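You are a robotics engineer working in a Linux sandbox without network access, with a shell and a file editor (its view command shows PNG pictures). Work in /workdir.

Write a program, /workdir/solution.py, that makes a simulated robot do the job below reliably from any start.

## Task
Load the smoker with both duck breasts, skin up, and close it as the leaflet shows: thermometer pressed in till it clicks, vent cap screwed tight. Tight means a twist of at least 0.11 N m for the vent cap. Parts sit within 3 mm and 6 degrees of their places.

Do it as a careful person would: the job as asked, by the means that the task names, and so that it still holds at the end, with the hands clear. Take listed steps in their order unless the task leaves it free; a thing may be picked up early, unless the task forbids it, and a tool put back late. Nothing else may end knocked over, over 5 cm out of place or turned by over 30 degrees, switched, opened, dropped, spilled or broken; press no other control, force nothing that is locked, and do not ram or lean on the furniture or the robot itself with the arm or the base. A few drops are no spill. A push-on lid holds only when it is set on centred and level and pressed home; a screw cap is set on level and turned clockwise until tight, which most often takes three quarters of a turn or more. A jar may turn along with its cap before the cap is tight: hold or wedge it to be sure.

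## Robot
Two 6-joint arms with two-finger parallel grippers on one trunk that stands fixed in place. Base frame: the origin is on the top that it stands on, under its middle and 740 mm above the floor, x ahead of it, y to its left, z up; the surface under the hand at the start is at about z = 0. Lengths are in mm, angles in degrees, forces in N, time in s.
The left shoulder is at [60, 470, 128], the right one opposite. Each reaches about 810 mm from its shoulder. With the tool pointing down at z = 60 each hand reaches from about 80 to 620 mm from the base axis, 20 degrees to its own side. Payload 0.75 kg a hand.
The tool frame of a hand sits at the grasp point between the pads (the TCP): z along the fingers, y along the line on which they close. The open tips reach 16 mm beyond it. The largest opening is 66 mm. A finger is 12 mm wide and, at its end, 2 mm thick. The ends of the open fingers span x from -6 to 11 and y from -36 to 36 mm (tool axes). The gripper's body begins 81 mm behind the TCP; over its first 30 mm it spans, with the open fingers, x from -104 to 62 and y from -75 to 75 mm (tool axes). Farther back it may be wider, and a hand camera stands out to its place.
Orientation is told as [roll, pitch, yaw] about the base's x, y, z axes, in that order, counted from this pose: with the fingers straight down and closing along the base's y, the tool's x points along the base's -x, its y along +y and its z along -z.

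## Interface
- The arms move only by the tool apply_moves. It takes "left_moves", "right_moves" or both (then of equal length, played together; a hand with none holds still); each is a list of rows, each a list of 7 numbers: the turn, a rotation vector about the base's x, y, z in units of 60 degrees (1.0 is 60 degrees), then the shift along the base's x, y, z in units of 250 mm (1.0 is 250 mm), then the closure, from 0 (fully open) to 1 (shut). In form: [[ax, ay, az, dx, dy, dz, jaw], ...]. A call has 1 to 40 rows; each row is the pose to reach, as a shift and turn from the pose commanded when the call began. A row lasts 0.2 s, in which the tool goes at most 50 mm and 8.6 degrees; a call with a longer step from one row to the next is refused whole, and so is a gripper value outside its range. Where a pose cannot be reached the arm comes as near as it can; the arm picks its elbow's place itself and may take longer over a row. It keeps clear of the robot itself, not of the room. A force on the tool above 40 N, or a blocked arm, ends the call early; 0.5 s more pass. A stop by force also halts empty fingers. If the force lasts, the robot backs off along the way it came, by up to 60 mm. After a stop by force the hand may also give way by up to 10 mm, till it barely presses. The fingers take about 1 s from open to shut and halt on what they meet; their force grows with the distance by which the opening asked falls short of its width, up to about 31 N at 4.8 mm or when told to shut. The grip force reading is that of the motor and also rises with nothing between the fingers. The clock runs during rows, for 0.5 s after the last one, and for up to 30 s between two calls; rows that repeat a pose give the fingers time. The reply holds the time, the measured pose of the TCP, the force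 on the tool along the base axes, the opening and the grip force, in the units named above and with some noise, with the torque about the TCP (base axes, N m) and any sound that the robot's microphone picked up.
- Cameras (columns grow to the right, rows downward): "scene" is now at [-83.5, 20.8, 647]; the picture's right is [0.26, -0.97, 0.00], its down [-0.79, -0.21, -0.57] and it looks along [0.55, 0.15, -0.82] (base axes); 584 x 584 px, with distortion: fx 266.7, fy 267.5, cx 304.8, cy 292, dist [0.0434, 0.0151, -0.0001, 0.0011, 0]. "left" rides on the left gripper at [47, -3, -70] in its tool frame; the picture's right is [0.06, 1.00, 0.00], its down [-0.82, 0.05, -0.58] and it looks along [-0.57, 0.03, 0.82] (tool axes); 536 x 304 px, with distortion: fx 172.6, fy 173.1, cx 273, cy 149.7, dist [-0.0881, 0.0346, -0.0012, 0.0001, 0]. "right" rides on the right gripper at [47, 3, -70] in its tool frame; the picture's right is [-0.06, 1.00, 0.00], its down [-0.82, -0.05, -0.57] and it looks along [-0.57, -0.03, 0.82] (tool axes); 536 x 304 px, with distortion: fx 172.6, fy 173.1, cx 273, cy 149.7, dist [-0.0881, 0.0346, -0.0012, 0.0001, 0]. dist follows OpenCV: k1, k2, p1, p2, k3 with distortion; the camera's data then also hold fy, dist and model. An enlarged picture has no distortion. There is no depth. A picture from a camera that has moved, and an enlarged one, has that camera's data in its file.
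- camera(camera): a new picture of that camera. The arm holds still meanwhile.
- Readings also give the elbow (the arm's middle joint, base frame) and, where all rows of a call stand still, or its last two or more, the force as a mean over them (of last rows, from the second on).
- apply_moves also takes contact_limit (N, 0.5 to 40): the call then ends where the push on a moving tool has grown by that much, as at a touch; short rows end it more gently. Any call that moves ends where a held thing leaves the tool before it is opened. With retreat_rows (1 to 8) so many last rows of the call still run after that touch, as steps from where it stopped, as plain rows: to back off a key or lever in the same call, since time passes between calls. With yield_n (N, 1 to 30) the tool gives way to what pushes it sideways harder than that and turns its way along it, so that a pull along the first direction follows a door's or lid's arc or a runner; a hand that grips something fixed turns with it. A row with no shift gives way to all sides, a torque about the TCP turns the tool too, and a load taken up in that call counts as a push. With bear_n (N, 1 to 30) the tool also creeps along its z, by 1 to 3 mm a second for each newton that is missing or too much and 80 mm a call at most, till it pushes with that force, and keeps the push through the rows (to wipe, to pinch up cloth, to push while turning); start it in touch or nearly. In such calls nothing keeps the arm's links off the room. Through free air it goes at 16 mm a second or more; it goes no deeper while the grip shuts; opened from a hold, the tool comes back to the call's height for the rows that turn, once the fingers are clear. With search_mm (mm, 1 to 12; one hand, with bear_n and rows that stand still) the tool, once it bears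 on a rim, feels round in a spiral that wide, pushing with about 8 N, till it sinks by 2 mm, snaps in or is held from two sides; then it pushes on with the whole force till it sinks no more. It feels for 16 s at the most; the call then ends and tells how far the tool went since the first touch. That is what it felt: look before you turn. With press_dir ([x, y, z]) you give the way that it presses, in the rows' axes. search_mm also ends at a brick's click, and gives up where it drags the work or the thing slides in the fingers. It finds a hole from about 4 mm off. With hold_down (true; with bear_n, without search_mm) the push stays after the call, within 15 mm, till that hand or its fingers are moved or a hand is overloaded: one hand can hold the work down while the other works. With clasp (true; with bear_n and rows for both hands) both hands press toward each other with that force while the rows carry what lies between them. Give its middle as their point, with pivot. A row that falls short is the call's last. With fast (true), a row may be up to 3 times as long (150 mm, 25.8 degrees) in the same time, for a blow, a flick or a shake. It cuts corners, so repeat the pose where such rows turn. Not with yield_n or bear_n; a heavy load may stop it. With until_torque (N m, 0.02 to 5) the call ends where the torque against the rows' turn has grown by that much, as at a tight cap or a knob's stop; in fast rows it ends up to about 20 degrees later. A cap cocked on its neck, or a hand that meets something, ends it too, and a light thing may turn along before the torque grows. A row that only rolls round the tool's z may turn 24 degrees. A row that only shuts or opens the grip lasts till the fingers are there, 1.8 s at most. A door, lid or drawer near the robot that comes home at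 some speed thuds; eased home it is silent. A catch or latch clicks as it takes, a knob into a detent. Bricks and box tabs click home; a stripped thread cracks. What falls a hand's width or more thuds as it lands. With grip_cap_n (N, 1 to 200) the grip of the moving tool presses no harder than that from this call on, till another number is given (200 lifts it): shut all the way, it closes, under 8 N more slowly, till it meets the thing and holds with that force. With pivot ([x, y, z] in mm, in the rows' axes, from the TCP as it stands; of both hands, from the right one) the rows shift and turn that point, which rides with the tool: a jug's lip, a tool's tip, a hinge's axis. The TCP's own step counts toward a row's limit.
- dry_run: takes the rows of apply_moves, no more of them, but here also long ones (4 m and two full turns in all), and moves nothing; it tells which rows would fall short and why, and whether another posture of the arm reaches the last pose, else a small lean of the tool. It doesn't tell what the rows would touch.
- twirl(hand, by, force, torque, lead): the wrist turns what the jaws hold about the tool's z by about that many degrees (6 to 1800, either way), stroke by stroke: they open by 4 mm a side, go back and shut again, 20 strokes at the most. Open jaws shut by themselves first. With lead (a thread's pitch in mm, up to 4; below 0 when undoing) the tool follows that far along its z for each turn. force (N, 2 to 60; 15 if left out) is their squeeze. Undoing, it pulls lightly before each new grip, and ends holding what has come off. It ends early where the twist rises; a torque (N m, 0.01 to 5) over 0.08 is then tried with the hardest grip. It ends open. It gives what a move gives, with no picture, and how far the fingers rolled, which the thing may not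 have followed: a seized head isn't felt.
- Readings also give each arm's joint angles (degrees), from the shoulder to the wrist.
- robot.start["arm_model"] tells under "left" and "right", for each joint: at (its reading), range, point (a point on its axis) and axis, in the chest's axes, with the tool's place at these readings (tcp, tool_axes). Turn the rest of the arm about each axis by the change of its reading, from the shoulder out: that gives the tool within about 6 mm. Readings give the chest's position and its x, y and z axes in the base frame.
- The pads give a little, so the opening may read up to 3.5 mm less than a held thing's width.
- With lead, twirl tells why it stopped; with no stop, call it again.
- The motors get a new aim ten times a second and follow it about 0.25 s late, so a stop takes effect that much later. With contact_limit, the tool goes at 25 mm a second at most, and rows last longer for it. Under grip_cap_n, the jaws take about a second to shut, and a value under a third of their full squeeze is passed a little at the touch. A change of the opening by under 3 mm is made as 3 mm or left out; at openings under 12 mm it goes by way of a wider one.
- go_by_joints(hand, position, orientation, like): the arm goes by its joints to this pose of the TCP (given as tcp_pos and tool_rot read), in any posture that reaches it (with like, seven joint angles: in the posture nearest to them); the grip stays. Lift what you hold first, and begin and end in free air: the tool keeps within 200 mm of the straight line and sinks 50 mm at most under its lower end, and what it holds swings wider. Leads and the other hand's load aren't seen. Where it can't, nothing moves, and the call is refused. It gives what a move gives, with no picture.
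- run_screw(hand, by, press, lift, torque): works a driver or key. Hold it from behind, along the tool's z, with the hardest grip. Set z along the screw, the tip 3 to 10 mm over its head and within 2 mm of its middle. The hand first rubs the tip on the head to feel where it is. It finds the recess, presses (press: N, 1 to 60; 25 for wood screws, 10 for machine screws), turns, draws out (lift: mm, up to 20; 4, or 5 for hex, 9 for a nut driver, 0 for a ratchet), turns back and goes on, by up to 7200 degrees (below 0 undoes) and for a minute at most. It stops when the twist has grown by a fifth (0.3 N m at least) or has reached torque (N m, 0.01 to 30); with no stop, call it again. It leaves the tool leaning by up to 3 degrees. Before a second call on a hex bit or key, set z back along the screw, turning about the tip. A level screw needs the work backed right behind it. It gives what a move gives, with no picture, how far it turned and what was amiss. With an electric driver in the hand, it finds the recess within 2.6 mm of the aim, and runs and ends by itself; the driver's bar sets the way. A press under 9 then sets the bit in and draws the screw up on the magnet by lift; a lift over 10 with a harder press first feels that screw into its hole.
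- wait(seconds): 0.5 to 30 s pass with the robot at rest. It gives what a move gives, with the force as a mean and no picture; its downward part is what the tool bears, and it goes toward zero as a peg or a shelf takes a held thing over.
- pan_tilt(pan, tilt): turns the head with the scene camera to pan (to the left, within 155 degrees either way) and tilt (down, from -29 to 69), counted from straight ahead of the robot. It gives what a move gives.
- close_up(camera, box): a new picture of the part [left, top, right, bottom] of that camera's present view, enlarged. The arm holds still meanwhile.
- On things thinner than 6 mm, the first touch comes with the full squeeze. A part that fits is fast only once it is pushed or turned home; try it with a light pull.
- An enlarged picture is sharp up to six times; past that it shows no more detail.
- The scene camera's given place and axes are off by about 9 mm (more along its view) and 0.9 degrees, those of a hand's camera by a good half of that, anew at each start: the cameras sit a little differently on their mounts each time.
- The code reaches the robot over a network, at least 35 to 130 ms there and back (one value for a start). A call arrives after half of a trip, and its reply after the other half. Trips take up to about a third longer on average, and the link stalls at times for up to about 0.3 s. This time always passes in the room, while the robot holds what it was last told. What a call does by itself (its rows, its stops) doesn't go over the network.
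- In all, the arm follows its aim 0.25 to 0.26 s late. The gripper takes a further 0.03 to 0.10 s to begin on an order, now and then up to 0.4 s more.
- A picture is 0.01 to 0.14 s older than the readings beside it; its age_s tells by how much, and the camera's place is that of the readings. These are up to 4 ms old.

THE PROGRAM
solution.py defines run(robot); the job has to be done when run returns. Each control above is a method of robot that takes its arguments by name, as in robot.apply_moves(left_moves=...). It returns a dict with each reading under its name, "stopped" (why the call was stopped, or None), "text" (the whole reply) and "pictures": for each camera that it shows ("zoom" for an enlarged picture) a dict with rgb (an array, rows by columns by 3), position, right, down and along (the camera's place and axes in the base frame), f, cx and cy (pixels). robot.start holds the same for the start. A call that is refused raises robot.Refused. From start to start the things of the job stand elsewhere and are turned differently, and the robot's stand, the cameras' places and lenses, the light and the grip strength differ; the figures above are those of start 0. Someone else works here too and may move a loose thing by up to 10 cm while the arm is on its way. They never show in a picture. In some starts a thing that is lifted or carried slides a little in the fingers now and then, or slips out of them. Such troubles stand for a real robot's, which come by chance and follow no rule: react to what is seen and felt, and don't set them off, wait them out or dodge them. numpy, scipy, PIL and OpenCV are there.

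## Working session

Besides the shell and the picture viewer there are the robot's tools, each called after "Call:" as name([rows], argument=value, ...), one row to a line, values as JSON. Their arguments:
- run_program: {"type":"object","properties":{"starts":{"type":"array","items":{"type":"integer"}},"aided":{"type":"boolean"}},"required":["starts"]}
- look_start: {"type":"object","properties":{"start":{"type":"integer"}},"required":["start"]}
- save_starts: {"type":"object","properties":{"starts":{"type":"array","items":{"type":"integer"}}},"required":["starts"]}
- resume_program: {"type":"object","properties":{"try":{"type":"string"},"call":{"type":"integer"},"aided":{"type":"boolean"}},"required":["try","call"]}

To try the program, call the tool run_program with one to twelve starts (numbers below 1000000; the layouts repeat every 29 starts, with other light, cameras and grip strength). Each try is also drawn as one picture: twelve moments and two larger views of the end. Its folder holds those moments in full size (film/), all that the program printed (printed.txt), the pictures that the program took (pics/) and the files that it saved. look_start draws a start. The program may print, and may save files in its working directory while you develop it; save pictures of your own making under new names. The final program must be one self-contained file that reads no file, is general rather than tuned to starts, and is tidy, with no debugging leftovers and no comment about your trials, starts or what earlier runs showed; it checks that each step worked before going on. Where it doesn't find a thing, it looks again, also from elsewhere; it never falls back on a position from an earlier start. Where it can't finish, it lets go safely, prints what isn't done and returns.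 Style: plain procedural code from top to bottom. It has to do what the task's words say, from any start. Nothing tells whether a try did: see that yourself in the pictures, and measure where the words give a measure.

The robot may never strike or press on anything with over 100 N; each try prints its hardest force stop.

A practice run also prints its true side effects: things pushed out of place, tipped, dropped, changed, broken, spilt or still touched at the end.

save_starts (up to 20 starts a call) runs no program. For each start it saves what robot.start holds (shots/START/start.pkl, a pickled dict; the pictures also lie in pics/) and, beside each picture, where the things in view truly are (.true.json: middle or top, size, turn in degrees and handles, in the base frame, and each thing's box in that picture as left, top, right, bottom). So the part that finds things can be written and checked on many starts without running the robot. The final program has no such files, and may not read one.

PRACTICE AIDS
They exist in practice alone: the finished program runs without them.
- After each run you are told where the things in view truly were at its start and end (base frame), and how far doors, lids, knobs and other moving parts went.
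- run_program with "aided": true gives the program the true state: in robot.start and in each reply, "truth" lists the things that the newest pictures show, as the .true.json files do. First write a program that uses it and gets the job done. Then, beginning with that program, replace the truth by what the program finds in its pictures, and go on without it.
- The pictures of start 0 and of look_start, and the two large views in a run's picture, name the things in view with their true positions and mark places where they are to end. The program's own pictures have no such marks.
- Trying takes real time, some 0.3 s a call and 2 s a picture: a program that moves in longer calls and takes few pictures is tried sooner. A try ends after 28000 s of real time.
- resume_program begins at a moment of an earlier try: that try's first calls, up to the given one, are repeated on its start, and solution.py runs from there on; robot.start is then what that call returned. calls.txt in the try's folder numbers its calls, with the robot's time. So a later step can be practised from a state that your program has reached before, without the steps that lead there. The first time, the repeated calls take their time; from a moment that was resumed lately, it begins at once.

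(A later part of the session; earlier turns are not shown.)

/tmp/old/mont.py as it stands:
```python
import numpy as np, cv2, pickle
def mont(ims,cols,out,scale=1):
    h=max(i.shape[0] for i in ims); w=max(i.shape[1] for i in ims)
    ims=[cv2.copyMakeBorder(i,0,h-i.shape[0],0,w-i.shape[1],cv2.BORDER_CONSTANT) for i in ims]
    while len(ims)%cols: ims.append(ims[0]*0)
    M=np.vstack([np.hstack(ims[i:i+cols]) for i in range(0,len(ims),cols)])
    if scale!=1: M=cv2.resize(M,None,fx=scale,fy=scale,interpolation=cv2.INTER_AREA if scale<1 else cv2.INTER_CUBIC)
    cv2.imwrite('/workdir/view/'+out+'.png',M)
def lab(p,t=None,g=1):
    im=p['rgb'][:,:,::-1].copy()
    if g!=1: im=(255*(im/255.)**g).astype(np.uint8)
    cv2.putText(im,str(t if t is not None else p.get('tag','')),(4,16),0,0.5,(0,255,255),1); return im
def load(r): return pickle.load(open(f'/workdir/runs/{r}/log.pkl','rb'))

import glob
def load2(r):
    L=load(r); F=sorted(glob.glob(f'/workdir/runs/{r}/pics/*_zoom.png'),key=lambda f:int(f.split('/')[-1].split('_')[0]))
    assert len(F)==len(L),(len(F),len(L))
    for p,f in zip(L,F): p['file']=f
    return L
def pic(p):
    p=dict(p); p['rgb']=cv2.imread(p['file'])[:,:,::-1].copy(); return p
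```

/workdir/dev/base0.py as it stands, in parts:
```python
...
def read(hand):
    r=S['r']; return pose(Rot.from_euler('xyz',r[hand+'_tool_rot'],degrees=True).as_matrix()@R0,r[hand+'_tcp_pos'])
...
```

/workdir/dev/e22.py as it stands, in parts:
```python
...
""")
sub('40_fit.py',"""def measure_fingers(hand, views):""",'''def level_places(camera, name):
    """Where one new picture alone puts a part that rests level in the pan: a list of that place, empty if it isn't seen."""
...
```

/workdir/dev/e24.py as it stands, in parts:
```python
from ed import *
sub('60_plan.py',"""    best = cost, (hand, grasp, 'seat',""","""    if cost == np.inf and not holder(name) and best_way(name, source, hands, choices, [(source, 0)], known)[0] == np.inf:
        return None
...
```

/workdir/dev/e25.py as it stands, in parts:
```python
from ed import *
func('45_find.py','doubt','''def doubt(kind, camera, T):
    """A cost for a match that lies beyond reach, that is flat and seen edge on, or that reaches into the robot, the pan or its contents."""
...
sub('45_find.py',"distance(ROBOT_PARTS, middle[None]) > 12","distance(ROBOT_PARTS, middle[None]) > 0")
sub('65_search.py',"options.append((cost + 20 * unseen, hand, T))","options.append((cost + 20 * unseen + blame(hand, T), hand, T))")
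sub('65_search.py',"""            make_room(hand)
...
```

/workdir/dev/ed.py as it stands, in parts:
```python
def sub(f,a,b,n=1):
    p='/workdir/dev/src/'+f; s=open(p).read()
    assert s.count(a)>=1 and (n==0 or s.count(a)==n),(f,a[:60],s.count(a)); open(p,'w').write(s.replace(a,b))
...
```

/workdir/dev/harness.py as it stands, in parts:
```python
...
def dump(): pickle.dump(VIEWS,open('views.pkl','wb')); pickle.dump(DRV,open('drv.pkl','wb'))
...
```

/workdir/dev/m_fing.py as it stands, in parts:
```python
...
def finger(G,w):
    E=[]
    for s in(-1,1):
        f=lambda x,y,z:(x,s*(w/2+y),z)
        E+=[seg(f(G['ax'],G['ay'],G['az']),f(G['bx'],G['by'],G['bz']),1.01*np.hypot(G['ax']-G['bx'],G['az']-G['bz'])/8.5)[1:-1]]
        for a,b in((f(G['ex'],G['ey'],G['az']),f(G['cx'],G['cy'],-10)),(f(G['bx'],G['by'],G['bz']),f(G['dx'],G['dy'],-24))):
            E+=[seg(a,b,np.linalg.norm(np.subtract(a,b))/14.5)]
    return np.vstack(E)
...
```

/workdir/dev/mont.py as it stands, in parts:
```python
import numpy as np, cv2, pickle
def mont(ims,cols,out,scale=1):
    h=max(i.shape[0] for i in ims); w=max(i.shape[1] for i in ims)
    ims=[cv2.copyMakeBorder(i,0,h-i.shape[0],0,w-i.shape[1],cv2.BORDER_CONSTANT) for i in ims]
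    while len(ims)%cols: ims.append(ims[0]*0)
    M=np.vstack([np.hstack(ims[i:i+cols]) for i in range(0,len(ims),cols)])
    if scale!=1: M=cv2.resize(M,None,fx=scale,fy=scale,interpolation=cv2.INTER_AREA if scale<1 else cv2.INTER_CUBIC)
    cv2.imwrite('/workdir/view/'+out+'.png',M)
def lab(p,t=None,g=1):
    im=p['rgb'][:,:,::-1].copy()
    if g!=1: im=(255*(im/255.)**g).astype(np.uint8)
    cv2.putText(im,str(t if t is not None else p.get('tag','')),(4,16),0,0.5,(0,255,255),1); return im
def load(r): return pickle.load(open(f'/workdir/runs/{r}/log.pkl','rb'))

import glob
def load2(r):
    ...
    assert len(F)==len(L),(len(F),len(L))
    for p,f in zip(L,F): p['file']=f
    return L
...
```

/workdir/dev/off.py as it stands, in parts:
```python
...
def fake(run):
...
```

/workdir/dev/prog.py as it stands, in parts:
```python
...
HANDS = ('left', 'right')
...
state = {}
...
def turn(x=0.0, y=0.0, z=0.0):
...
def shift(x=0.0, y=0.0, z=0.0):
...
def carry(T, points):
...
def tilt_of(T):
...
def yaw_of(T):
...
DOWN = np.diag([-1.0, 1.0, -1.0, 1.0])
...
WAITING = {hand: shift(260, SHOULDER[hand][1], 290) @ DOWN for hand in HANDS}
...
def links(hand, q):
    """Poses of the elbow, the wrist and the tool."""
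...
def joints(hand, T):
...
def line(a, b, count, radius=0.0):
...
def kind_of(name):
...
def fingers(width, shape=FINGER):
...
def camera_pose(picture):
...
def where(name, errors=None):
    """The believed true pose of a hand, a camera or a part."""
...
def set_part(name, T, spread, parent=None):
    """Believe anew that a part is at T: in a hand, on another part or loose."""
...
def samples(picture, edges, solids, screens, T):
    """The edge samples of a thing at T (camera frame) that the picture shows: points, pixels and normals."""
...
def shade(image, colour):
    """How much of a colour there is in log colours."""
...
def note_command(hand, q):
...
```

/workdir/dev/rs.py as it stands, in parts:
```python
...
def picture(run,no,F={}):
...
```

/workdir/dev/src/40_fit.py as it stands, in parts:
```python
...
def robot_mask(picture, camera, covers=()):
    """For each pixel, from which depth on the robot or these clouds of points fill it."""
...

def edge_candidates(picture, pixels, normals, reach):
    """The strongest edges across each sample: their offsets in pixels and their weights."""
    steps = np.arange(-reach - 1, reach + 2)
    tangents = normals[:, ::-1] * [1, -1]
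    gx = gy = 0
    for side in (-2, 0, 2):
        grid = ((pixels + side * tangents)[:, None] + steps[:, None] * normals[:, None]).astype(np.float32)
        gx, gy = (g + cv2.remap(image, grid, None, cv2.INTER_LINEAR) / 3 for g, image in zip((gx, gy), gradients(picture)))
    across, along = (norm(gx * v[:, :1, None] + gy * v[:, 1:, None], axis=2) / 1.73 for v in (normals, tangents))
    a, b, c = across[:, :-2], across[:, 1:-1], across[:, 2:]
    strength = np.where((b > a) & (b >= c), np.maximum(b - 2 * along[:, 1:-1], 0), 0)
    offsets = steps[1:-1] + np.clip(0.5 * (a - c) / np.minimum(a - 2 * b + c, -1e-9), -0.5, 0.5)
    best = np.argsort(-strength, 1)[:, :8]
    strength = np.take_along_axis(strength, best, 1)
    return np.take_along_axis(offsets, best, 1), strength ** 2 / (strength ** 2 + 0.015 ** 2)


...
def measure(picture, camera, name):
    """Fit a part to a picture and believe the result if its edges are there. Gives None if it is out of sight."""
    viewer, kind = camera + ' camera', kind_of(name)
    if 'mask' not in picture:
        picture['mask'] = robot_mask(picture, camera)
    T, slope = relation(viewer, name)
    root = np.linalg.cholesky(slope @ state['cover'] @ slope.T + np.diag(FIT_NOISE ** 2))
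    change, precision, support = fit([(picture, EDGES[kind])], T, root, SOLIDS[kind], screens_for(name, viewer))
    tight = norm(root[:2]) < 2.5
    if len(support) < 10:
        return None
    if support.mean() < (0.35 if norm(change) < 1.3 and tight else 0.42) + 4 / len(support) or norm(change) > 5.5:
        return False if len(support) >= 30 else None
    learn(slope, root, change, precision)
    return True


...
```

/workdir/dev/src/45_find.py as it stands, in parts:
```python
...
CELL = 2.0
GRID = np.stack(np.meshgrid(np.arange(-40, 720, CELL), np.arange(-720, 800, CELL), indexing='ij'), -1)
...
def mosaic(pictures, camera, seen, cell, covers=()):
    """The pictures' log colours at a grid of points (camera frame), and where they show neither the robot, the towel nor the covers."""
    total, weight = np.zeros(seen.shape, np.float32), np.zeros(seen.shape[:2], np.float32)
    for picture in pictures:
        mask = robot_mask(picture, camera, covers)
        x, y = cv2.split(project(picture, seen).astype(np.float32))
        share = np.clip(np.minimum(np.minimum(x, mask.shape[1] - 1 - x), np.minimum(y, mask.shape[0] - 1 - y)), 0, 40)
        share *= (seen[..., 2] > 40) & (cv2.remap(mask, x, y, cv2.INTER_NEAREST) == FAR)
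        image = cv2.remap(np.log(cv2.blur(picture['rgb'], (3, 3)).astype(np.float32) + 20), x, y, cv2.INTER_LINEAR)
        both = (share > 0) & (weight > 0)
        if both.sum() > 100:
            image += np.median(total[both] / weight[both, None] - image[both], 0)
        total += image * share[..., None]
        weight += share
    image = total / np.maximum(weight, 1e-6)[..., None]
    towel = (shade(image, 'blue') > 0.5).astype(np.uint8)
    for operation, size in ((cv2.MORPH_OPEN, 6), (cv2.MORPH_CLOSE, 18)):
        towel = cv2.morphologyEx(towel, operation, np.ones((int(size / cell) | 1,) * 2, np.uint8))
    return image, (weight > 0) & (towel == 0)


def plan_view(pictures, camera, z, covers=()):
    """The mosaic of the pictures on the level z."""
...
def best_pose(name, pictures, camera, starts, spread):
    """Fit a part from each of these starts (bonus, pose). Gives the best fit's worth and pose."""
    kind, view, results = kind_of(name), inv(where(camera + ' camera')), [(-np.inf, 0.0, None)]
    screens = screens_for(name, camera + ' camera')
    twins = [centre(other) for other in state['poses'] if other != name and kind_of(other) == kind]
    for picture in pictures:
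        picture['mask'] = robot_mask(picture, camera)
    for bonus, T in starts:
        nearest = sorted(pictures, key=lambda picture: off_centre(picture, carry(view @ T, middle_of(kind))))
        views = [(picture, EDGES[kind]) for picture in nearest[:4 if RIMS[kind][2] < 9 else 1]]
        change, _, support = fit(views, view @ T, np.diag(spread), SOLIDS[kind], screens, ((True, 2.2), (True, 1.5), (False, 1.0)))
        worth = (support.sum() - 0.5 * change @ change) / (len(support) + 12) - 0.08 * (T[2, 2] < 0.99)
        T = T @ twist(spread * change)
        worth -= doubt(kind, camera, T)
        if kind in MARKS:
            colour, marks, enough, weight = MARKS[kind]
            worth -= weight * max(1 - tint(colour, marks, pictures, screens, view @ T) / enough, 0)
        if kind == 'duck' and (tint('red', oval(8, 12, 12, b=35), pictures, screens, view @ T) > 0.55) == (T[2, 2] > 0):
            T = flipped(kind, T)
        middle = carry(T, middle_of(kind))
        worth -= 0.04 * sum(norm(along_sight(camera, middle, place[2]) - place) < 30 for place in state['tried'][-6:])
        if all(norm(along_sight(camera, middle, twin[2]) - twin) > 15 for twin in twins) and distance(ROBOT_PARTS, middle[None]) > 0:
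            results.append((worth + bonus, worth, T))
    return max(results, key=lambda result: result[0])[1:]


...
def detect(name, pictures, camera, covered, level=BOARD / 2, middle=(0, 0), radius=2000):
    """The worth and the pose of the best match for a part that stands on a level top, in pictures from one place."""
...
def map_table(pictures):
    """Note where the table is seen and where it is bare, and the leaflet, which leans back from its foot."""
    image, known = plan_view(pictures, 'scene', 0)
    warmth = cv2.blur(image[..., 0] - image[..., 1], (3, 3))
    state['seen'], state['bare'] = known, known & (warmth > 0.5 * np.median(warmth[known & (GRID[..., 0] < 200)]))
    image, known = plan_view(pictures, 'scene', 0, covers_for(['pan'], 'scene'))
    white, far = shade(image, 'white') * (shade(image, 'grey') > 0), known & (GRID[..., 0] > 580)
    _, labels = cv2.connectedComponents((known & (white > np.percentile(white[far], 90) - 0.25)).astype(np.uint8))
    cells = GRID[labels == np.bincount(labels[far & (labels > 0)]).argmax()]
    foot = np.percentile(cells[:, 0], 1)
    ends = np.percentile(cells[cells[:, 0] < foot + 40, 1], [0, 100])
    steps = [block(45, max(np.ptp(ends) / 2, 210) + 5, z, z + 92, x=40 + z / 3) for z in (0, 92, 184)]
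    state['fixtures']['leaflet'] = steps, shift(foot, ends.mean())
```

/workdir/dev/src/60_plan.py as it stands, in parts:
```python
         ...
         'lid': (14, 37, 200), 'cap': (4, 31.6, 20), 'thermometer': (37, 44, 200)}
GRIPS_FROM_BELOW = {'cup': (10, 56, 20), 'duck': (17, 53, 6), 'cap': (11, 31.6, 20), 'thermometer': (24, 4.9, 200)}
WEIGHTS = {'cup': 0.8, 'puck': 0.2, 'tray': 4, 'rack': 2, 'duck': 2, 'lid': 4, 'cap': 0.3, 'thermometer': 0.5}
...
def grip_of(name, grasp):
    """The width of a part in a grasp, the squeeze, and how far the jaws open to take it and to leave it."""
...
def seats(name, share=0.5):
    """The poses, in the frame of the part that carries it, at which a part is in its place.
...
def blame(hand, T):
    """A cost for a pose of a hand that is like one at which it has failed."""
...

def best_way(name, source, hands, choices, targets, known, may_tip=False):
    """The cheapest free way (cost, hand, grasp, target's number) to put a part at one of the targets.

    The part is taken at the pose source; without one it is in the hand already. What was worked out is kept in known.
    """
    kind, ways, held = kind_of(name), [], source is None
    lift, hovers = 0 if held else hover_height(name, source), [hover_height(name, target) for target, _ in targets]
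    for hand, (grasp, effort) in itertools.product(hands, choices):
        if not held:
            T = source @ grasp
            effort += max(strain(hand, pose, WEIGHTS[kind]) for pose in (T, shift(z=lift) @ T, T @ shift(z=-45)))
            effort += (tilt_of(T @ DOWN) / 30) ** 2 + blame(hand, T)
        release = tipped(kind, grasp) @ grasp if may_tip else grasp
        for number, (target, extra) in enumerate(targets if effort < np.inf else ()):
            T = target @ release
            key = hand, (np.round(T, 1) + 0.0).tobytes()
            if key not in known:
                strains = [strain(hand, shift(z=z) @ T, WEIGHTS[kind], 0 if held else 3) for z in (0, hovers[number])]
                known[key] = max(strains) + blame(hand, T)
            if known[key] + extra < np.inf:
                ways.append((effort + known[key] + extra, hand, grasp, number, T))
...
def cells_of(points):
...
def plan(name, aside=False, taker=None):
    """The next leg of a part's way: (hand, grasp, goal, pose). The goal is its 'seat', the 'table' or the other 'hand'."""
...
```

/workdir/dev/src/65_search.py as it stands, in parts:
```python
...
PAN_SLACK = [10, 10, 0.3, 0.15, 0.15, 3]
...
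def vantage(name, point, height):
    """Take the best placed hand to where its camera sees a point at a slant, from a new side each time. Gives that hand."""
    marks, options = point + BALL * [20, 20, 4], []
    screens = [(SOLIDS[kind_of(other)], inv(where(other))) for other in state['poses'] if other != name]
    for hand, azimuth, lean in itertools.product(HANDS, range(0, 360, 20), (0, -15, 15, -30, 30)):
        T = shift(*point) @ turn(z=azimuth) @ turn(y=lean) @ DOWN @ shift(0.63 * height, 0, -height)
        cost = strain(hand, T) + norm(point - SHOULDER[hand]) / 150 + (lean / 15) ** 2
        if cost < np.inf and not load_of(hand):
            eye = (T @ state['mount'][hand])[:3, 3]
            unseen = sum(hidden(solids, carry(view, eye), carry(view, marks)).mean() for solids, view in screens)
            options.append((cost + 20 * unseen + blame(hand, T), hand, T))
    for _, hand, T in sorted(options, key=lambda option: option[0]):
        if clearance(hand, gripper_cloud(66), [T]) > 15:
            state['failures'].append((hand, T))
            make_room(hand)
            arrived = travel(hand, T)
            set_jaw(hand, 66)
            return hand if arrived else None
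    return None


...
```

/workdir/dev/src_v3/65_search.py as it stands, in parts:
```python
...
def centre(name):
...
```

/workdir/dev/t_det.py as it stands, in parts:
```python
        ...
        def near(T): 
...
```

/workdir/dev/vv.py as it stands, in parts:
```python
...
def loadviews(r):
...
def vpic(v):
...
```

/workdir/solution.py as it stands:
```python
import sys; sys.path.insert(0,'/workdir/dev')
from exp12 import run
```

```bash
cd /workdir/dev; python raw.py .55 4 028_321:409 028_321:411 028_321:412 028_321:413 028_325:422 028_325:424 028_325:426 028_325:427 030_398:308 030_398:310 030_398:312 030_398:313 030_403:336 030_403:338 030_403:340 030_403:341
```

```text
(no output)
```

View /workdir/view/a.png

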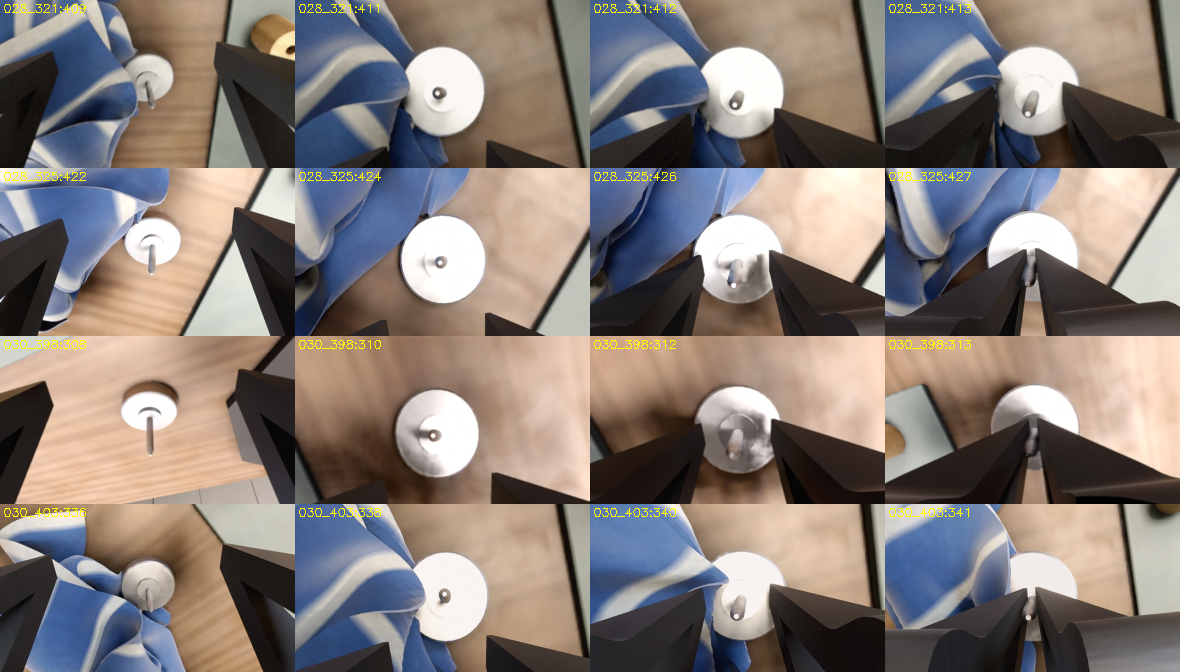

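```bash
cd /workdir/dev; cat > t43.py <<'E'
# how many edge samples would a blue mask remove?
from vv import *
import collections
Q=collections.defaultdict(list)
for d in sorted(glob.glob('/workdir/runs/038_*')+glob.glob('/workdir/runs/030_*')):
    r=d.split('/')[-1]; V=loadviews(r)
    for v in V[::7]:
        if not v['ok']: continue
        p=vpic(v); k=kind_of(v['name']); px=samples(p,EDGES[k],SOLIDS[k],v['sc'],v['T'])[1].round().astype(int)
        if len(px)<10: continue
        b=(shade(np.log(cv2.blur(p['rgb'],(5,5))+20.0),'blue')>0.5).astype(np.uint8); b=cv2.dilate(cv2.erode(b,np.ones((7,7),np.uint8)),np.ones((9,9),np.uint8))
        Q[k,v['cam']=='scene'].append((b[px[:,1],px[:,0]].mean(),r[-7:],v['no']))
for k,v in sorted(Q.items()): print(k,len(v),[(round(float(a),2),r,n) for a,r,n in sorted(v)[-3:] if a>0])
E
time python t43.py
```

```text
('cap', False) 57 []
('cap', True) 37 []
('cup', False) 39 []
('cup', True) 25 []
('duck', False) 86 []
('duck', True) 70 []
('lid', False) 88 [(0.03, 'tart389', 246), (0.16, 'art1012', 587), (0.23, 'art1012', 583)]
('lid', True) 62 [(0.42, 'art1012', 576)]
('pan', False) 112 [(0.03, 'tart398', 54), (0.04, 'tart398', 74), (0.06, 'tart398', 50)]
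('pan', True) 224 [(0.01, 'tart385', 19), (0.02, 'tart385', 105)]
('puck', False) 33 []
('puck', True) 6 []
('rack', False) 34 [(0.01, 'tart398', 136)]
('rack', True) 44 []
('thermometer', False) 42 [(0.04, 'tart380', 366), (0.04, 'art1012', 520), (0.09, 'tart385', 299)]
('thermometer', True) 12 []
('tray', False) 53 [(0.02, 'tart385', 150)]
('tray', True) 48 []
real	0m57.617s
user	0m49.989s
sys	0m5.737s
```

```bash
cd /workdir/dev; grep -n "robot_mask" src/*.py | cut -c1-120; cat > e26.py <<'E'
from ed import *
sub('40_fit.py','''def edge_candidates(''','''def towel_in(image, cell):
    """Where an image of log colours, with pixels of about this size, shows the striped blue towel."""
    towel = (shade(image, 'blue') > 0.5).astype(np.uint8)
    for operation, size in ((cv2.MORPH_OPEN, 6), (cv2.MORPH_CLOSE, 18)):
        towel = cv2.morphologyEx(towel, operation, np.ones((int(size / cell) | 1,) * 2, np.uint8))
    return towel > 0


def add_mask(picture, camera):
    """Mark what the robot and the towel hide in a picture."""
    if 'mask' not in picture:
        picture['mask'] = robot_mask(picture, camera) * ~towel_in(np.log(cv2.blur(picture['rgb'], (5, 5)) + np.float32(20)), 0.7)


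def edge_candidates(''')
sub('40_fit.py',"""    if 'mask' not in picture:
        picture['mask'] = robot_mask(picture, camera)
    T, slope""","""    add_mask(picture, camera)
    T, slope""")
sub('40_fit.py',"""    picture['mask'] = robot_mask(picture, camera)
    own =""","""    add_mask(picture, camera)
    own =""")
sub('45_find.py',"""        picture['mask'] = robot_mask(picture, camera)
""","""        add_mask(picture, camera)
""")
sub('45_find.py',"""    towel = (shade(image, 'blue') > 0.5).astype(np.uint8)
    for operation, size in ((cv2.MORPH_OPEN, 6), (cv2.MORPH_CLOSE, 18)):
        towel = cv2.morphologyEx(towel, operation, np.ones((int(size / cell) | 1,) * 2, np.uint8))
    return image, (weight > 0) & (towel == 0)
""","""    return image, (weight > 0) & ~towel_in(image, cell)
""")
sub('45_find.py','''"""Note where the table is seen and where it is bare, and the leaflet, which leans back from its foot."""
''','''"""Note the towel, where the table is seen and where it is bare, and the leaflet, which leans back from its foot."""
    state['towel'] = cv2.GaussianBlur(np.float32(towel_in(plan_view(pictures, 'scene', 12)[0], CELL)), (0, 0), 16 / CELL)
''')
sub('60_plan.py','''def best_way(''','''def on_towel(points):
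    """How far some points lie over the towel, from nought to one."""
    return state['towel'][cells_of(points)] * (points[:, 2] < 100)


def best_way(''')
sub('60_plan.py',"""            effort += (tilt_of(T @ DOWN) / 30) ** 2 + blame(hand, T)
""","""            effort += (tilt_of(T @ DOWN) / 30) ** 2 + blame(hand, T) + 30 * np.ptp(on_towel(carry(T, tips)))
""")
sub('60_plan.py',"""    for hand, (grasp, effort) in itertools.product(hands, choices):
""","""    tips = np.vstack([finger[:6] for finger in fingers(grip_of(name, choices[0][0])[2])] + [[0, 0, 16]])
    for hand, (grasp, effort) in itertools.product(hands, choices):
""")
sub('60_plan.py',"'thermometer': (24, 4.9, 200)","'thermometer': (18, 4.9, 200)")
sub('65_search.py',"""            options.append((cost + 20 * unseen""","""            unseen += on_towel(np.linspace(point, eye, 9)[1:5]).mean()
            options.append((cost + 20 * unseen""")
E
sed -i 's/30 \* np.ptp(on_towel(carry(T, tips)))/30 * on_towel(carry(T, tips)).max()/; s/ + \[\[0, 0, 16\]\])/)/' e26.py; python e26.py && ./build.sh; cat > t44.py <<'E'
from rs import *
ims=[]
for run in('028_start321','028_start325','030_start403','038_start1012'):
    fake(run); pics=[picture(run,k) for k in range(9,19)]; pics=[p for p in pics if p['position'][2]>600]; state['head']=camera_pose(pics[0])
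    for h in HANDS: state['q'][h]=joints(h,WAITING[h]); note_command(h,state['q'][h])
    w,T=detect('pan',pics,'scene',['leaflet'],0); set_part('pan',shift(*T[:2,3])@turn(z=yaw_of(T)),PAN_SLACK); map_table(pics)
    set_part('lid',where('pan')@seats('lid')[0],[1]*6,'pan'); state['fitted']|={'lid'}
    w,T=detect('thermometer',pics,'scene',['pan','leaflet']); set_part('thermometer',T,[1]*6); print(run,w,T[:3,3],tilt_of(T))
    leg=plan('thermometer'); G=T@leg[1]; print(leg[0],leg[2],'closing',G[:3,1],'z',G[:3,2],on_towel(carry(G,np.vstack([f[:6] for f in fingers(29)]))).round(2))
    got=[]; P.travel=lambda h,T:got.append(T); P.make_room=lambda h:None; P.set_jaw=lambda *a:None
    for i in range(3): P.vantage('thermometer',centre('thermometer'),90)
    im=(np.exp(plan_view(pics,'scene',12)[0])-20).clip(0,255).astype(np.uint8)[:,:,::-1].copy(); im[...,2]=np.maximum(im[...,2],255*(abs(state['towel']-.5)<.03)); k=4
    im=cv2.resize(im,None,fx=k,fy=k); px=lambda p:tuple((((p[:2]-GRID[0,0])/CELL+.5)*k)[::-1].astype(int).tolist())
    for p in carry(G,np.vstack([f[:6] for f in fingers(29)])): cv2.circle(im,px(p),2,(0,255,0),-1)
    for V in got: cv2.line(im,px(T[:3,3]),px((V@state['mount']['right'])[:3,3]),(0,255,255),1)
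    u,v=px(T[:3,3]); im=np.pad(im,((300,300),(300,300),(0,0))); ims.append(im[v+100:v+500,u+150:u+450])
cv2.imwrite('/workdir/view/a.png',np.hstack(ims))
E
python t44.py
```

```text
src/40_fit.py:17:def robot_mask(picture, camera, covers=()):
src/40_fit.py:168:        picture['mask'] = robot_mask(picture, camera)
src/40_fit.py:201:    picture['mask'] = robot_mask(picture, camera)
src/45_find.py:49:        mask = robot_mask(picture, camera, covers)
src/45_find.py:170:        picture['mask'] = robot_mask(picture, camera)
028_start321 0.5278458326365 [ 304.2 -476.2   51.6] 176.3888395253284
right hand closing [-1. -0. -0.] z [ 0.  -0.3 -0.9] [0.2 0.1 0.2 0.1 0.2 0.  0.3 0.1 0.3 0.1 0.2 0. ]
028_start325 0.5707714159738201 [ 343.4 -303.6   52.3] 177.98549863283407
right hand closing [-0.9  0.5  0. ] z [-0.2 -0.2 -1. ] [0.2 0.1 0.2 0.1 0.1 0.  0.3 0.1 0.2 0.1 0.2 0. ]
030_start403 0.4118847361768768 [196.  213.5   5.9] 4.516367558325876
left seat closing [1.  0.3 0.1] z [ 0.1  0.1 -1. ] [0. 0. 0. 0. 0. 0. 0. 0. 0. 0. 0. 0.]
038_start1012 0.4540078814351326 [218.4 195.1   5.5] 4.030664225738586
left seat closing [0.9 0.5 0.1] z [ 0.1  0.  -1. ] [0. 0. 0. 0. 0. 0. 0. 0. 0. 0. 0. 0.]
```

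View /workdir/view/a.png

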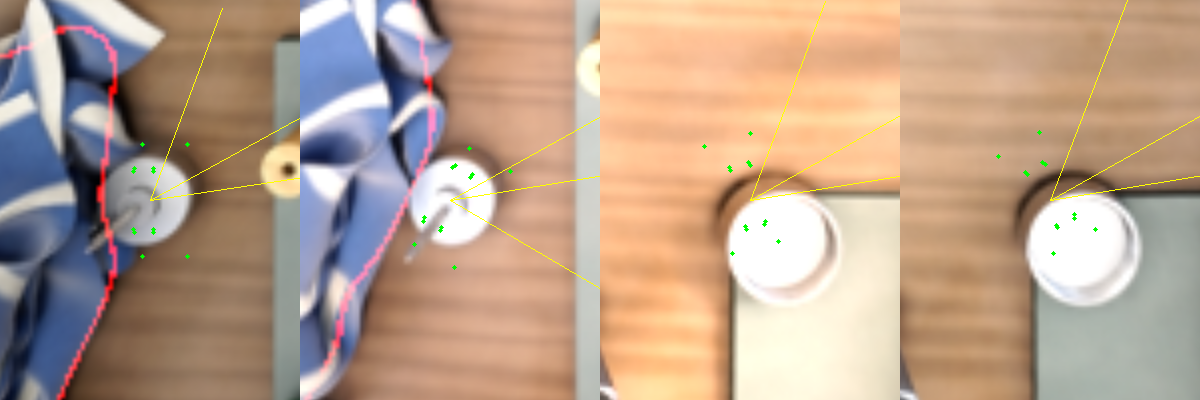

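```bash
cd /workdir/dev; awk -F'[][]' '$2>=425 && $2<=500' ../runs/038_start453/log.txt | grep -v "detect\|hunt\|see#" | cut -c1-170; python - <<'E'
from off import *
D=pickle.load(open('/workdir/runs/038_start453/drv.pkl','rb'))
for d in D:
    c,q,F,M,t=d['left']
    if 448<t<490: print(t,'cmd',c,'q',q,'tcp',links('left',q)[2][:3,3],'ctcp',links('left',c)[2][:3,3],F)
E
```

```text
[436]   jaw r 47 -> 46.9 F0.0 moved 0.0 0.0 -0.2
[437] SET_DOWN lid True cpu 91
[437] LOCATE lid True cpu 91
[437] PLAN lid left seat lean 16 0.0 0.0 87.5 180 span 557
[452]   jaw l 61 -> 61.0 F0.1 moved -1.1 -1.0 0.3
[455] CLOSE_IN lid left True cpu 92
[456]   jaw l 0 -> 35.1 F32.8 moved 0.1 0.0 -0.6
[458] TAKE lid left True cpu 92
[458] PLAN lid left seat lean 16 0.0 0.0 87.5 180 span 561
[461]   STOP stopped in row 5 (left hand): the arm was blocked; the commanded pose is now the measured one
[461] TRAVEL left False
[461] PUT lid False cpu 93
[468] LOCATE_PAN True cpu 94
[468] TAKE_STOCK lid True cpu 94
[468] RECOVER lid True cpu 94
[468] TRUE lid 284.3 112.0 184.5 yaw -58 tilt 4 centre 255.0 406.0 204.0 | believed 287.5 113.5 183.7 tilt 4
[468] PLAN lid left seat lean 16 0.0 0.0 87.5 180 span 350
[478]   off lid 0.5 20.8 0.4 xy -0.4 -0.3 F (-8.9, np.float64(0.08))
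[482]   off lid 0.4 11.6 0.3 xy -0.2 0.4 F (-4.1, np.float64(0.08))
[485]   off lid 0.3 1.0 0.2 xy -0.3 0.2 F (-0.3, np.float64(0.08))
[485] PUT lid True cpu 96
[487]   jaw l 47 -> 47.2 F0.1 moved -0.7 -0.6 -0.7
[490]   jaw l 66 -> 66.0 F0.0 moved 0.4 -0.0 1.1
[494]   off lid 0.1 -0.5 0.2 xy -0.1 0.1 F 
[494]   off lid 0.1 -0.5 0.2 xy -0.1 0.1 F 
[494]   off lid 0.1 -0.5 0.2 xy -0.1 0.1 F 
[494]   off lid 0.1 -0.5 0.2 xy -0.1 0.1 F 
[494] IN_PLACE lid True cpu 97
[494] SEATED lid left True cpu 97
[494] TRUE lid 0.0 0.0 87.5 yaw 180 tilt 0 | believed -0.1 0.1 87.0 tilt 0
[494] INSTALL lid True cpu 97
[500]   jaw r 66 -> 65.9 F0.0 moved -0.3 0.5 -0.2
[500] INSPECT thermometer True cpu 108
[500] LOCATE thermometer True cpu 108
[500] PLAN thermometer right seat lean 16 98.5 0.0 -15.5 165 span 420
450.7 cmd [ -79.9   38.2   55.8   -5.6   73.  -152.2] q [ -79.8   38.1   57.4   -5.3   72.2 -151.9] tcp [144.6 -97.6 104. ] ctcp [ 142.7 -101.5  112.5] [-3.0, 18.4, -3.3]
451.7 cmd [ -79.9   38.2   55.8   -5.6   73.  -152.2] q [ -79.8   38.6   56.3   -5.5   73.1 -151.9] tcp [143.5 -98.6 104.3] ctcp [ 142.7 -101.5  112.5] [-3.2, 18.7, -2.4]
453.4 cmd [ -80.1   41.4   58.    -6.    68.1 -151.5] q [ -80.    41.8   57.8   -5.6   68.4 -152. ] tcp [ 142.8 -106.4   67.1] ctcp [ 141.4 -107.5   70.5] [0.2, -1.3, 3.9]
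454.7 cmd [ -80.2   44.4   58.3   -6.1   64.5 -151.3] q [ -80.2   44.7   58.2   -6.    64.8 -151.3] tcp [ 141.8 -113.4   37.8] ctcp [ 141.5 -114.5   40.9] [0.6, -3.2, 4.5]
456.2 cmd [ -80.2   44.4   58.3   -6.1   64.5 -151.3] q [ -80.1   44.7   58.3   -6.1   64.6 -151.3] tcp [ 141.9 -113.4   37.2] ctcp [ 141.5 -114.5   40.9] [0.1, -2.3, 7.6]
458.2 cmd [ -80.2   39.2   54.1   -6.    69.4 -151.8] q [ -80.2   43.1   55.7   -6.    68.9 -151.6] tcp [ 141.3 -112.6   66.5] ctcp [ 141.7 -119.5  115.1] [-0.5, -0.7, -10.8]
460.6 cmd [-48.7  33.9  55.8  -1.8 105.2   1. ] q [ -80.    42.2   54.4   -5.6   76.3 -151.6] tcp [140.2 -93.6  78.5] ctcp [362.5 115.7 152.5] [0.5, -7.4, -1.1]
462.6 cmd [ -80.    37.7   48.7   -5.6   81.7 -152.2] q [ -80.1   40.9   48.5   -5.7   81.6 -152.4] tcp [139.5 -97.9 122. ] ctcp [140.3 -96.1 153.2] [-0.9, -0.3, -10.0]
467.7 cmd [ -5.6 -29.9 122.6 -11.8  87.9 -77.5] q [ -5.3 -28.9 120.5 -13.   90.2 -77.5] tcp [256.3 406.7 216.6] ctcp [255.3 409.9 208.1] [9.7, -1.8, -1.4]
468.5 cmd [ -5.6 -29.9 122.6 -11.8  87.9 -77.5] q [ -5.  -29.  120.6 -13.   90.3 -77.3] tcp [255.8 407.7 216.3] ctcp [255.3 409.9 208.1] [0.5, 0.4, -0.1]
476.2 cmd [-49.1  33.8  55.8  -1.8 105.1   0.9] q [-49.   34.2  57.2  -1.9 104.4   0.5] tcp [359.7 116.2 143. ] ctcp [360.6 113.8 152.9] [-12.5, 13.4, -8.8]
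477.4 cmd [-49.2  34.1  57.2  -1.8 105.1   1.1] q [-49.   34.8  57.2  -1.9 104.9   0.8] tcp [358.4 117.1 138.6] ctcp [356.8 117.  144.1] [0.9, -0.4, -1.1]
478.1 cmd [-49.2  34.4  55.7  -1.8 105.1   1.1] q [-49.1  35.3  56.4  -1.8 105.2   1. ] tcp [359.3 115.3 138.4] ctcp [360.4 112.9 148.6] [-10.3, 12.2, -8.9]
479.4 cmd [-49.2  31.6  59.   -1.8 102.6   0.6] q [-49.1  35.2  59.1  -1.8 102.8   1. ] tcp [358.3 116.7 125.7] ctcp [357.6 116.  154.7] [15.6, -16.5, -2.4]
480.1 cmd [-49.2  31.5  57.7  -1.8 102.6   0.6] q [-49.   35.   58.6  -1.8 102.6   1. ] tcp [360.  114.9 128.4] ctcp [360.4 112.7 161. ] [1.3, -1.1, -10.4]
480.9 cmd [-49.2  31.3  59.   -1.8 102.6   0.6] q [-49.1  34.7  59.3  -1.8 102.4   1. ] tcp [358.6 116.2 127.4] ctcp [357.5 116.1 156.5] [14.8, -17.4, -2.1]
481.7 cmd [-49.2  31.2  58.1  -1.8 102.6   0.6] q [-49.1  34.7  58.9  -1.8 102.4   1. ] tcp [359.4 115.2 129.7] ctcp [359.5 113.8 161.8] [-0.1, -0.2, -10.3]
482.5 cmd [-49.2  31.2  59.1  -1.8 102.6   0.6] q [-49.1  34.6  59.2  -1.8 102.4   0.9] tcp [358.4 115.8 129.2] ctcp [357.2 116.4 157.2] [10.9, -12.4, -4.1]
485.0 cmd [-48.9  34.3  60.6  -2.1 100.6   0.6] q [-49.1  34.9  60.6  -1.8 100.8   0.6] tcp [358.6 115.6 118.8] ctcp [359.6 115.6 124.1] [1.3, -2.8, -0.3]
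486.6 cmd [-48.9  34.3  60.6  -2.1 100.6   0.6] q [-49.1  35.   60.7  -2.  100.6   0.6] tcp [357.9 115.  118.1] ctcp [359.6 115.6 124.1] [2.8, -4.3, 3.6]
488.4 cmd [-48.9  31.8  52.8  -2.1 108.4   0.6] q [-49.1  34.4  53.9  -2.  107.9   0.6] tcp [358.1 115.9 158.9] ctcp [358.9 116.8 184.9] [-1.3, 0.3, -6.3]
489.6 cmd [-48.9  31.8  52.8  -2.1 108.4   0.6] q [-49.   34.4  53.7  -2.  108.    0.6] tcp [358.5 115.9 160. ] ctcp [358.9 116.8 184.9] [4.2, -4.4, -2.9]
```

```bash
cd /workdir/dev; cat > t45.py <<'E'
import glob,sys,numpy as np
np.set_printoptions(precision=1,suppress=True)
E={}
for d in sorted(glob.glob(f'/workdir/runs/{sys.argv[1]}_start*')):
    L=open(d+'/log.txt').read().split('\n'); out=[]
    for i,l in enumerate(L):
        w=l.split()
        if len(w)>3 and w[1]=='SEATED' and w[2][:4] in('tray','rack','duck'):
            n=w[2]; c=[(np.array(m.split()[3:5],float),np.array(m.split('believed')[1].split()[:2],float)) for m in L[i+1:i+3] if ' TRUE '+n[:4] in m]
            if not c: continue
            t,b=min(c,key=lambda x:np.linalg.norm(x[0]-x[1])); s=np.array([50*np.sign(t[0])*('duck' in n),0])
            lv={m.split()[2][0]:np.array(m.split()[4:6],float) for m in L[max(i-26,0):i] if ' level ' in m and len(m.split())>4}
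            E.setdefault(n[:4],[]).append(np.r_[b-t,t-s])
            if np.linalg.norm(t-s)>2.1 or np.linalg.norm(b-t)>1.4 or w[4]=='False': out.append(f"{n} T{t-s} B{b-s} "+' '.join(f'{k}{v-s}' for k,v in lv.items())+' '+w[4][0])
    for o in out: print(d[-4:],o)
for k,v in E.items(): v=np.array(v); print(k,len(v),'rms err, true',np.sqrt((v**2).mean(0)).round(2).tolist(),'mean',v.mean(0).round(2).tolist())
E
python t45.py 038
```

```text
1011 tray T[ 0.8 -2.1] B[ 1.2 -1.5] l[ 1.  -2.3] s[ 1.1 -1.1] T
1011 rack T[-0.2 -2. ] B[ 0.8 -0.4] l[0.7 1.2] s[ 0.5 -1.5] T
1011 duck1 T[ 0.6 -2.7] B[ 1.2 -1.3] r[ 1.5 -1.4] s[ 1.  -1.3] T
1013 tray T[ 0.9 -2. ] B[ 0.8 -2.4] l[-0.2 -2.7] s[ 1.4 -2. ] F
1013 tray T[-0.9  2. ] B[-0.7  1.6] l[-0.8  1.4] s[-0.8  1.8] T
t439 tray T[-1.8 -1.4] B[-2.4 -2.3] l[-2.7 -1.7] s[-1.9 -2.7] F
t439 tray T[ 1.8 -0.8] B[ 1.2 -2.3] l[ 0.8 -2. ] s[ 1.7 -2.4] F
t439 duck2 T[1.4 1.4] B[1.3 0.7] l[0.9 0.4] s[1.3 0.7] F
t453 tray T[-1.1  2. ] B[-0.9  1.5] l[-1.4  1.4] s[-0.7  1.5] T
t455 tray T[ 0.5 -1.3] B[-0.2 -2.4] l[-0.4 -2.6] s[-0.1 -2.2] F
t455 tray T[-2.2 -0. ] B[-2.3 -1.3] l[-2.4 -2.1] s[-2.2 -0.8] F
tray 15 rms err, true [0.46, 0.76, 1.12, 1.34] mean [-0.16, -0.41, 0.13, -0.22]
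rack 10 rms err, true [0.57, 0.77, 0.61, 0.95] mean [0.43, 0.0, -0.07, -0.17]
duck 21 rms err, true [0.47, 0.6, 0.84, 1.03] mean [0.15, -0.04, -0.11, -0.06]
```

```bash
cd /workdir/dev; cat exp13.py; grep -h -B1 "left the tool" ../runs/0{24,25,26,28,30,38}_*/log.txt | grep -c STOP; for f in ../runs/0{24,25,26,28,30,38}_*/log.txt; do grep -A3 "left the tool" $f | grep -v "see#\|jaw" | cut -c1-60 | tr '\n' ' ' | sed 's/STOP stopped in row//g; s/: the held thing[^[]*/ /g; s/cpu [0-9]*//g' | cut -c1-200 | grep . | sed "s|^|$(echo $f | cut -c9-20) |"; done
```

```text
# dev only: opens the jaws on purpose in mid carry to practise the recovery
from harness import *
import harness,traceback
START=int(os.getcwd().split('start')[-1]); rng=np.random.default_rng(START)
SETS=[dict(cup=2,puck=2,tray=1),dict(tray=0,rack=1,duck1=2,duck2=2),dict(lid=1,thermometer=2,cap=2)]
DROPS=dict(SETS[START%3]); ARM=[None]
if os.path.exists('/workdir/dev/sets.json'): DROPS=json.load(open('/workdir/dev/sets.json')).get(str(START),DROPS)
_travel,_send=P.travel,P.send
def travel(h,T):
    L=load_of(h); ARM[0]=L[0] if L and DROPS.get(L[0],0)>0 and apart(where(h),T)[0]>60 else None
    r=_travel(h,T); ARM[0]=None; return r
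def send(h,aims,step=40.0,**k):
    n=ARM[0]
    if not n or len(aims)<4: return _send(h,aims,step,**k)
    ARM[0]=None; DROPS[n]-=1; d=state['drive'][h]
    near=[i for i,q in enumerate(aims) if off_pan(links(h,q)[2][:3,3])<25]
    i=int(rng.choice(near[:4])) if near and rng.random()<.5 else int(rng.integers(len(aims))); i=min(i,len(aims)-1)
    R=state['robot']; real=R.apply_moves
    class Prox:
        def __getattr__(s,a): return getattr(R,a)
        def apply_moves(s,**kw):
            rows=kw[h+'_moves']
            for r in rows[-2:]: r[6]=0.0
            rows.append(list(rows[-1])); return real(**kw)
    if i>3 and not _send(h,aims[:i-3],step): return False
    state['robot']=Prox(); _send(h,aims[max(i-3,0):i+1],step); state['robot']=R
    pr('  STOP FORCED left the tool',n,f1(where(h)[:3,3]))
    _send(h,[d['command']]*2); d['emptied']=True
    return False
P.travel,P.send=travel,send
_install,_recover=P.install,P.recover
def install(n):
    if n not in DROPS: return True
    if not _install(n): P.clear_hands()
    return True
def recover(n):
    r=_recover(n); report(state['robot'],n,1e4); return r and state['setbacks']<7
P.install,P.recover=install,recover
def run(robot):
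    if type(robot).__name__!='Mock': wrap('seated',lambda r,*a: report(robot,a[0]))
    try: P.run(robot); report(robot)
    except Exception: pr(traceback.format_exc())
    pr('END',sorted(state['fitted']),f'cpu {time.process_time():.0f}'); dump()
20
024_start181 [221]    18 (left hand) [221] TRAVEL left False [221] PUT rack pan False  
024_start184 [298]    8 (right hand) [298] TRAVEL right False [298] PUT duck1 pan False  
025_start206 [294]    3 (left hand) [296]   detect pan scene #194 0.39 381.1 -87.4 3.1 yaw 90 ti 
025_start217 [578]    8 (right hand) [578]   TEXT heard: thud [578] TRAVEL right False [578] PUT duck2 False  
025_start220 [161]    5 (left hand) [161] TRAVEL left False [161] PUT tray False  
026_start226 [636]    6 (left hand) [636] TAKE lid left False  
026_start232 [341]    25 (left hand) [341] TRAVEL left False [341] PUT duck2 False  -- [826]    37 (left hand) [826] TRAVEL left False -- [1106]    24 (left hand) [1106] TRAVEL left False [1106] PUT thermometer Fa
028_start321 [833]    8 (right hand) [833] TRAVEL right False [833] SET_DOWN cap False  
028_start334 [180]    4 (left hand) [180] TRAVEL left False [180] PUT tray False  
028_start336 [241]    18 (left hand) [257] LOCATE_PAN True  -- [933]    5 (left hand) [933] TRAVEL left False [933] PUT cap False  
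028_start339 [139]    5 (left hand) [139] TAKE puck left False  
030_start378 [74]    5 (left hand) [74] TAKE cup left False  
030_start391 [304]    4 (right hand) [304] TAKE duck1 right False  -- [381]    17 (right hand) [381] TRAVEL right False [381] PUT duck2 False  
038_start101 [452]    6 (right hand) [452] TAKE thermometer right False  
038_start101 [78]    5 (left hand) [78] TAKE cup left False  -- [208]    5 (left hand) [208] TRAVEL left False [208] PUT tray False  
```

```bash
cd /workdir/dev; python - <<'E'
import json
S={}
for L in (2,26,6,4,7,17,12): S[1160+L]=dict(lid=0,thermometer=2,cap=2)
for L in (19,5,9): S[1160+L]=dict(tray=0,rack=1,duck1=2,duck2=2)
for L in (10,15): S[1160+L]=dict(cup=2,puck=3)
json.dump(S,open('sets.json','w')); print(list(S))
s=open('exp13.py').read()
s=s.replace("i=int(rng.choice(near[:4])) if near and rng.random()<.5 else int(rng.integers(len(aims)));","u=rng.random(); i=int(rng.integers(1,5)) if u<.45 else int(rng.choice(near[:4])) if near and u<.7 else int(rng.integers(len(aims)));").replace("<7","<12")
open('exp13.py','w').write(s)
E
python mock.py exp12 2 26 2>&1 | tail -4; printf "import sys; sys.path.insert(0,'/workdir/dev')\nfrom exp13 import run\n" > ../solution.py
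```

```text
[1162, 1186, 1166, 1164, 1167, 1177, 1172, 1179, 1165, 1169, 1170, 1175]
The smoker is loaded and closed.
== 2 452s 559c cpu 33 cup:l0 puc:l0 tra:l0 rac:l0 duc:l8 duc:r24 lid:r0 >170,0 lid:l0 [PLAN thermometer none] the:r164 the:l24 >98,0 cap:r16 >110,0 cap:l8
The smoker is loaded and closed.
== 26 523s 716c cpu 28 cup:l8 puc:l8 tra:l8 [IN_PLACE tray False] [SEATED tray left] [IN_PLACE tray False] tra:l8 rac:l8 [IN_PLACE tray False] rac:l8 >140,-60 tra:l8 [IN_PLACE tray False] [SEATED tray left] [IN_PLACE tray False] tra:l8 rac:l8 duc:r8 duc:r24 lid:r16 [PLAN thermometer none] the:r164 the:l32 >98,0 cap:r8
```

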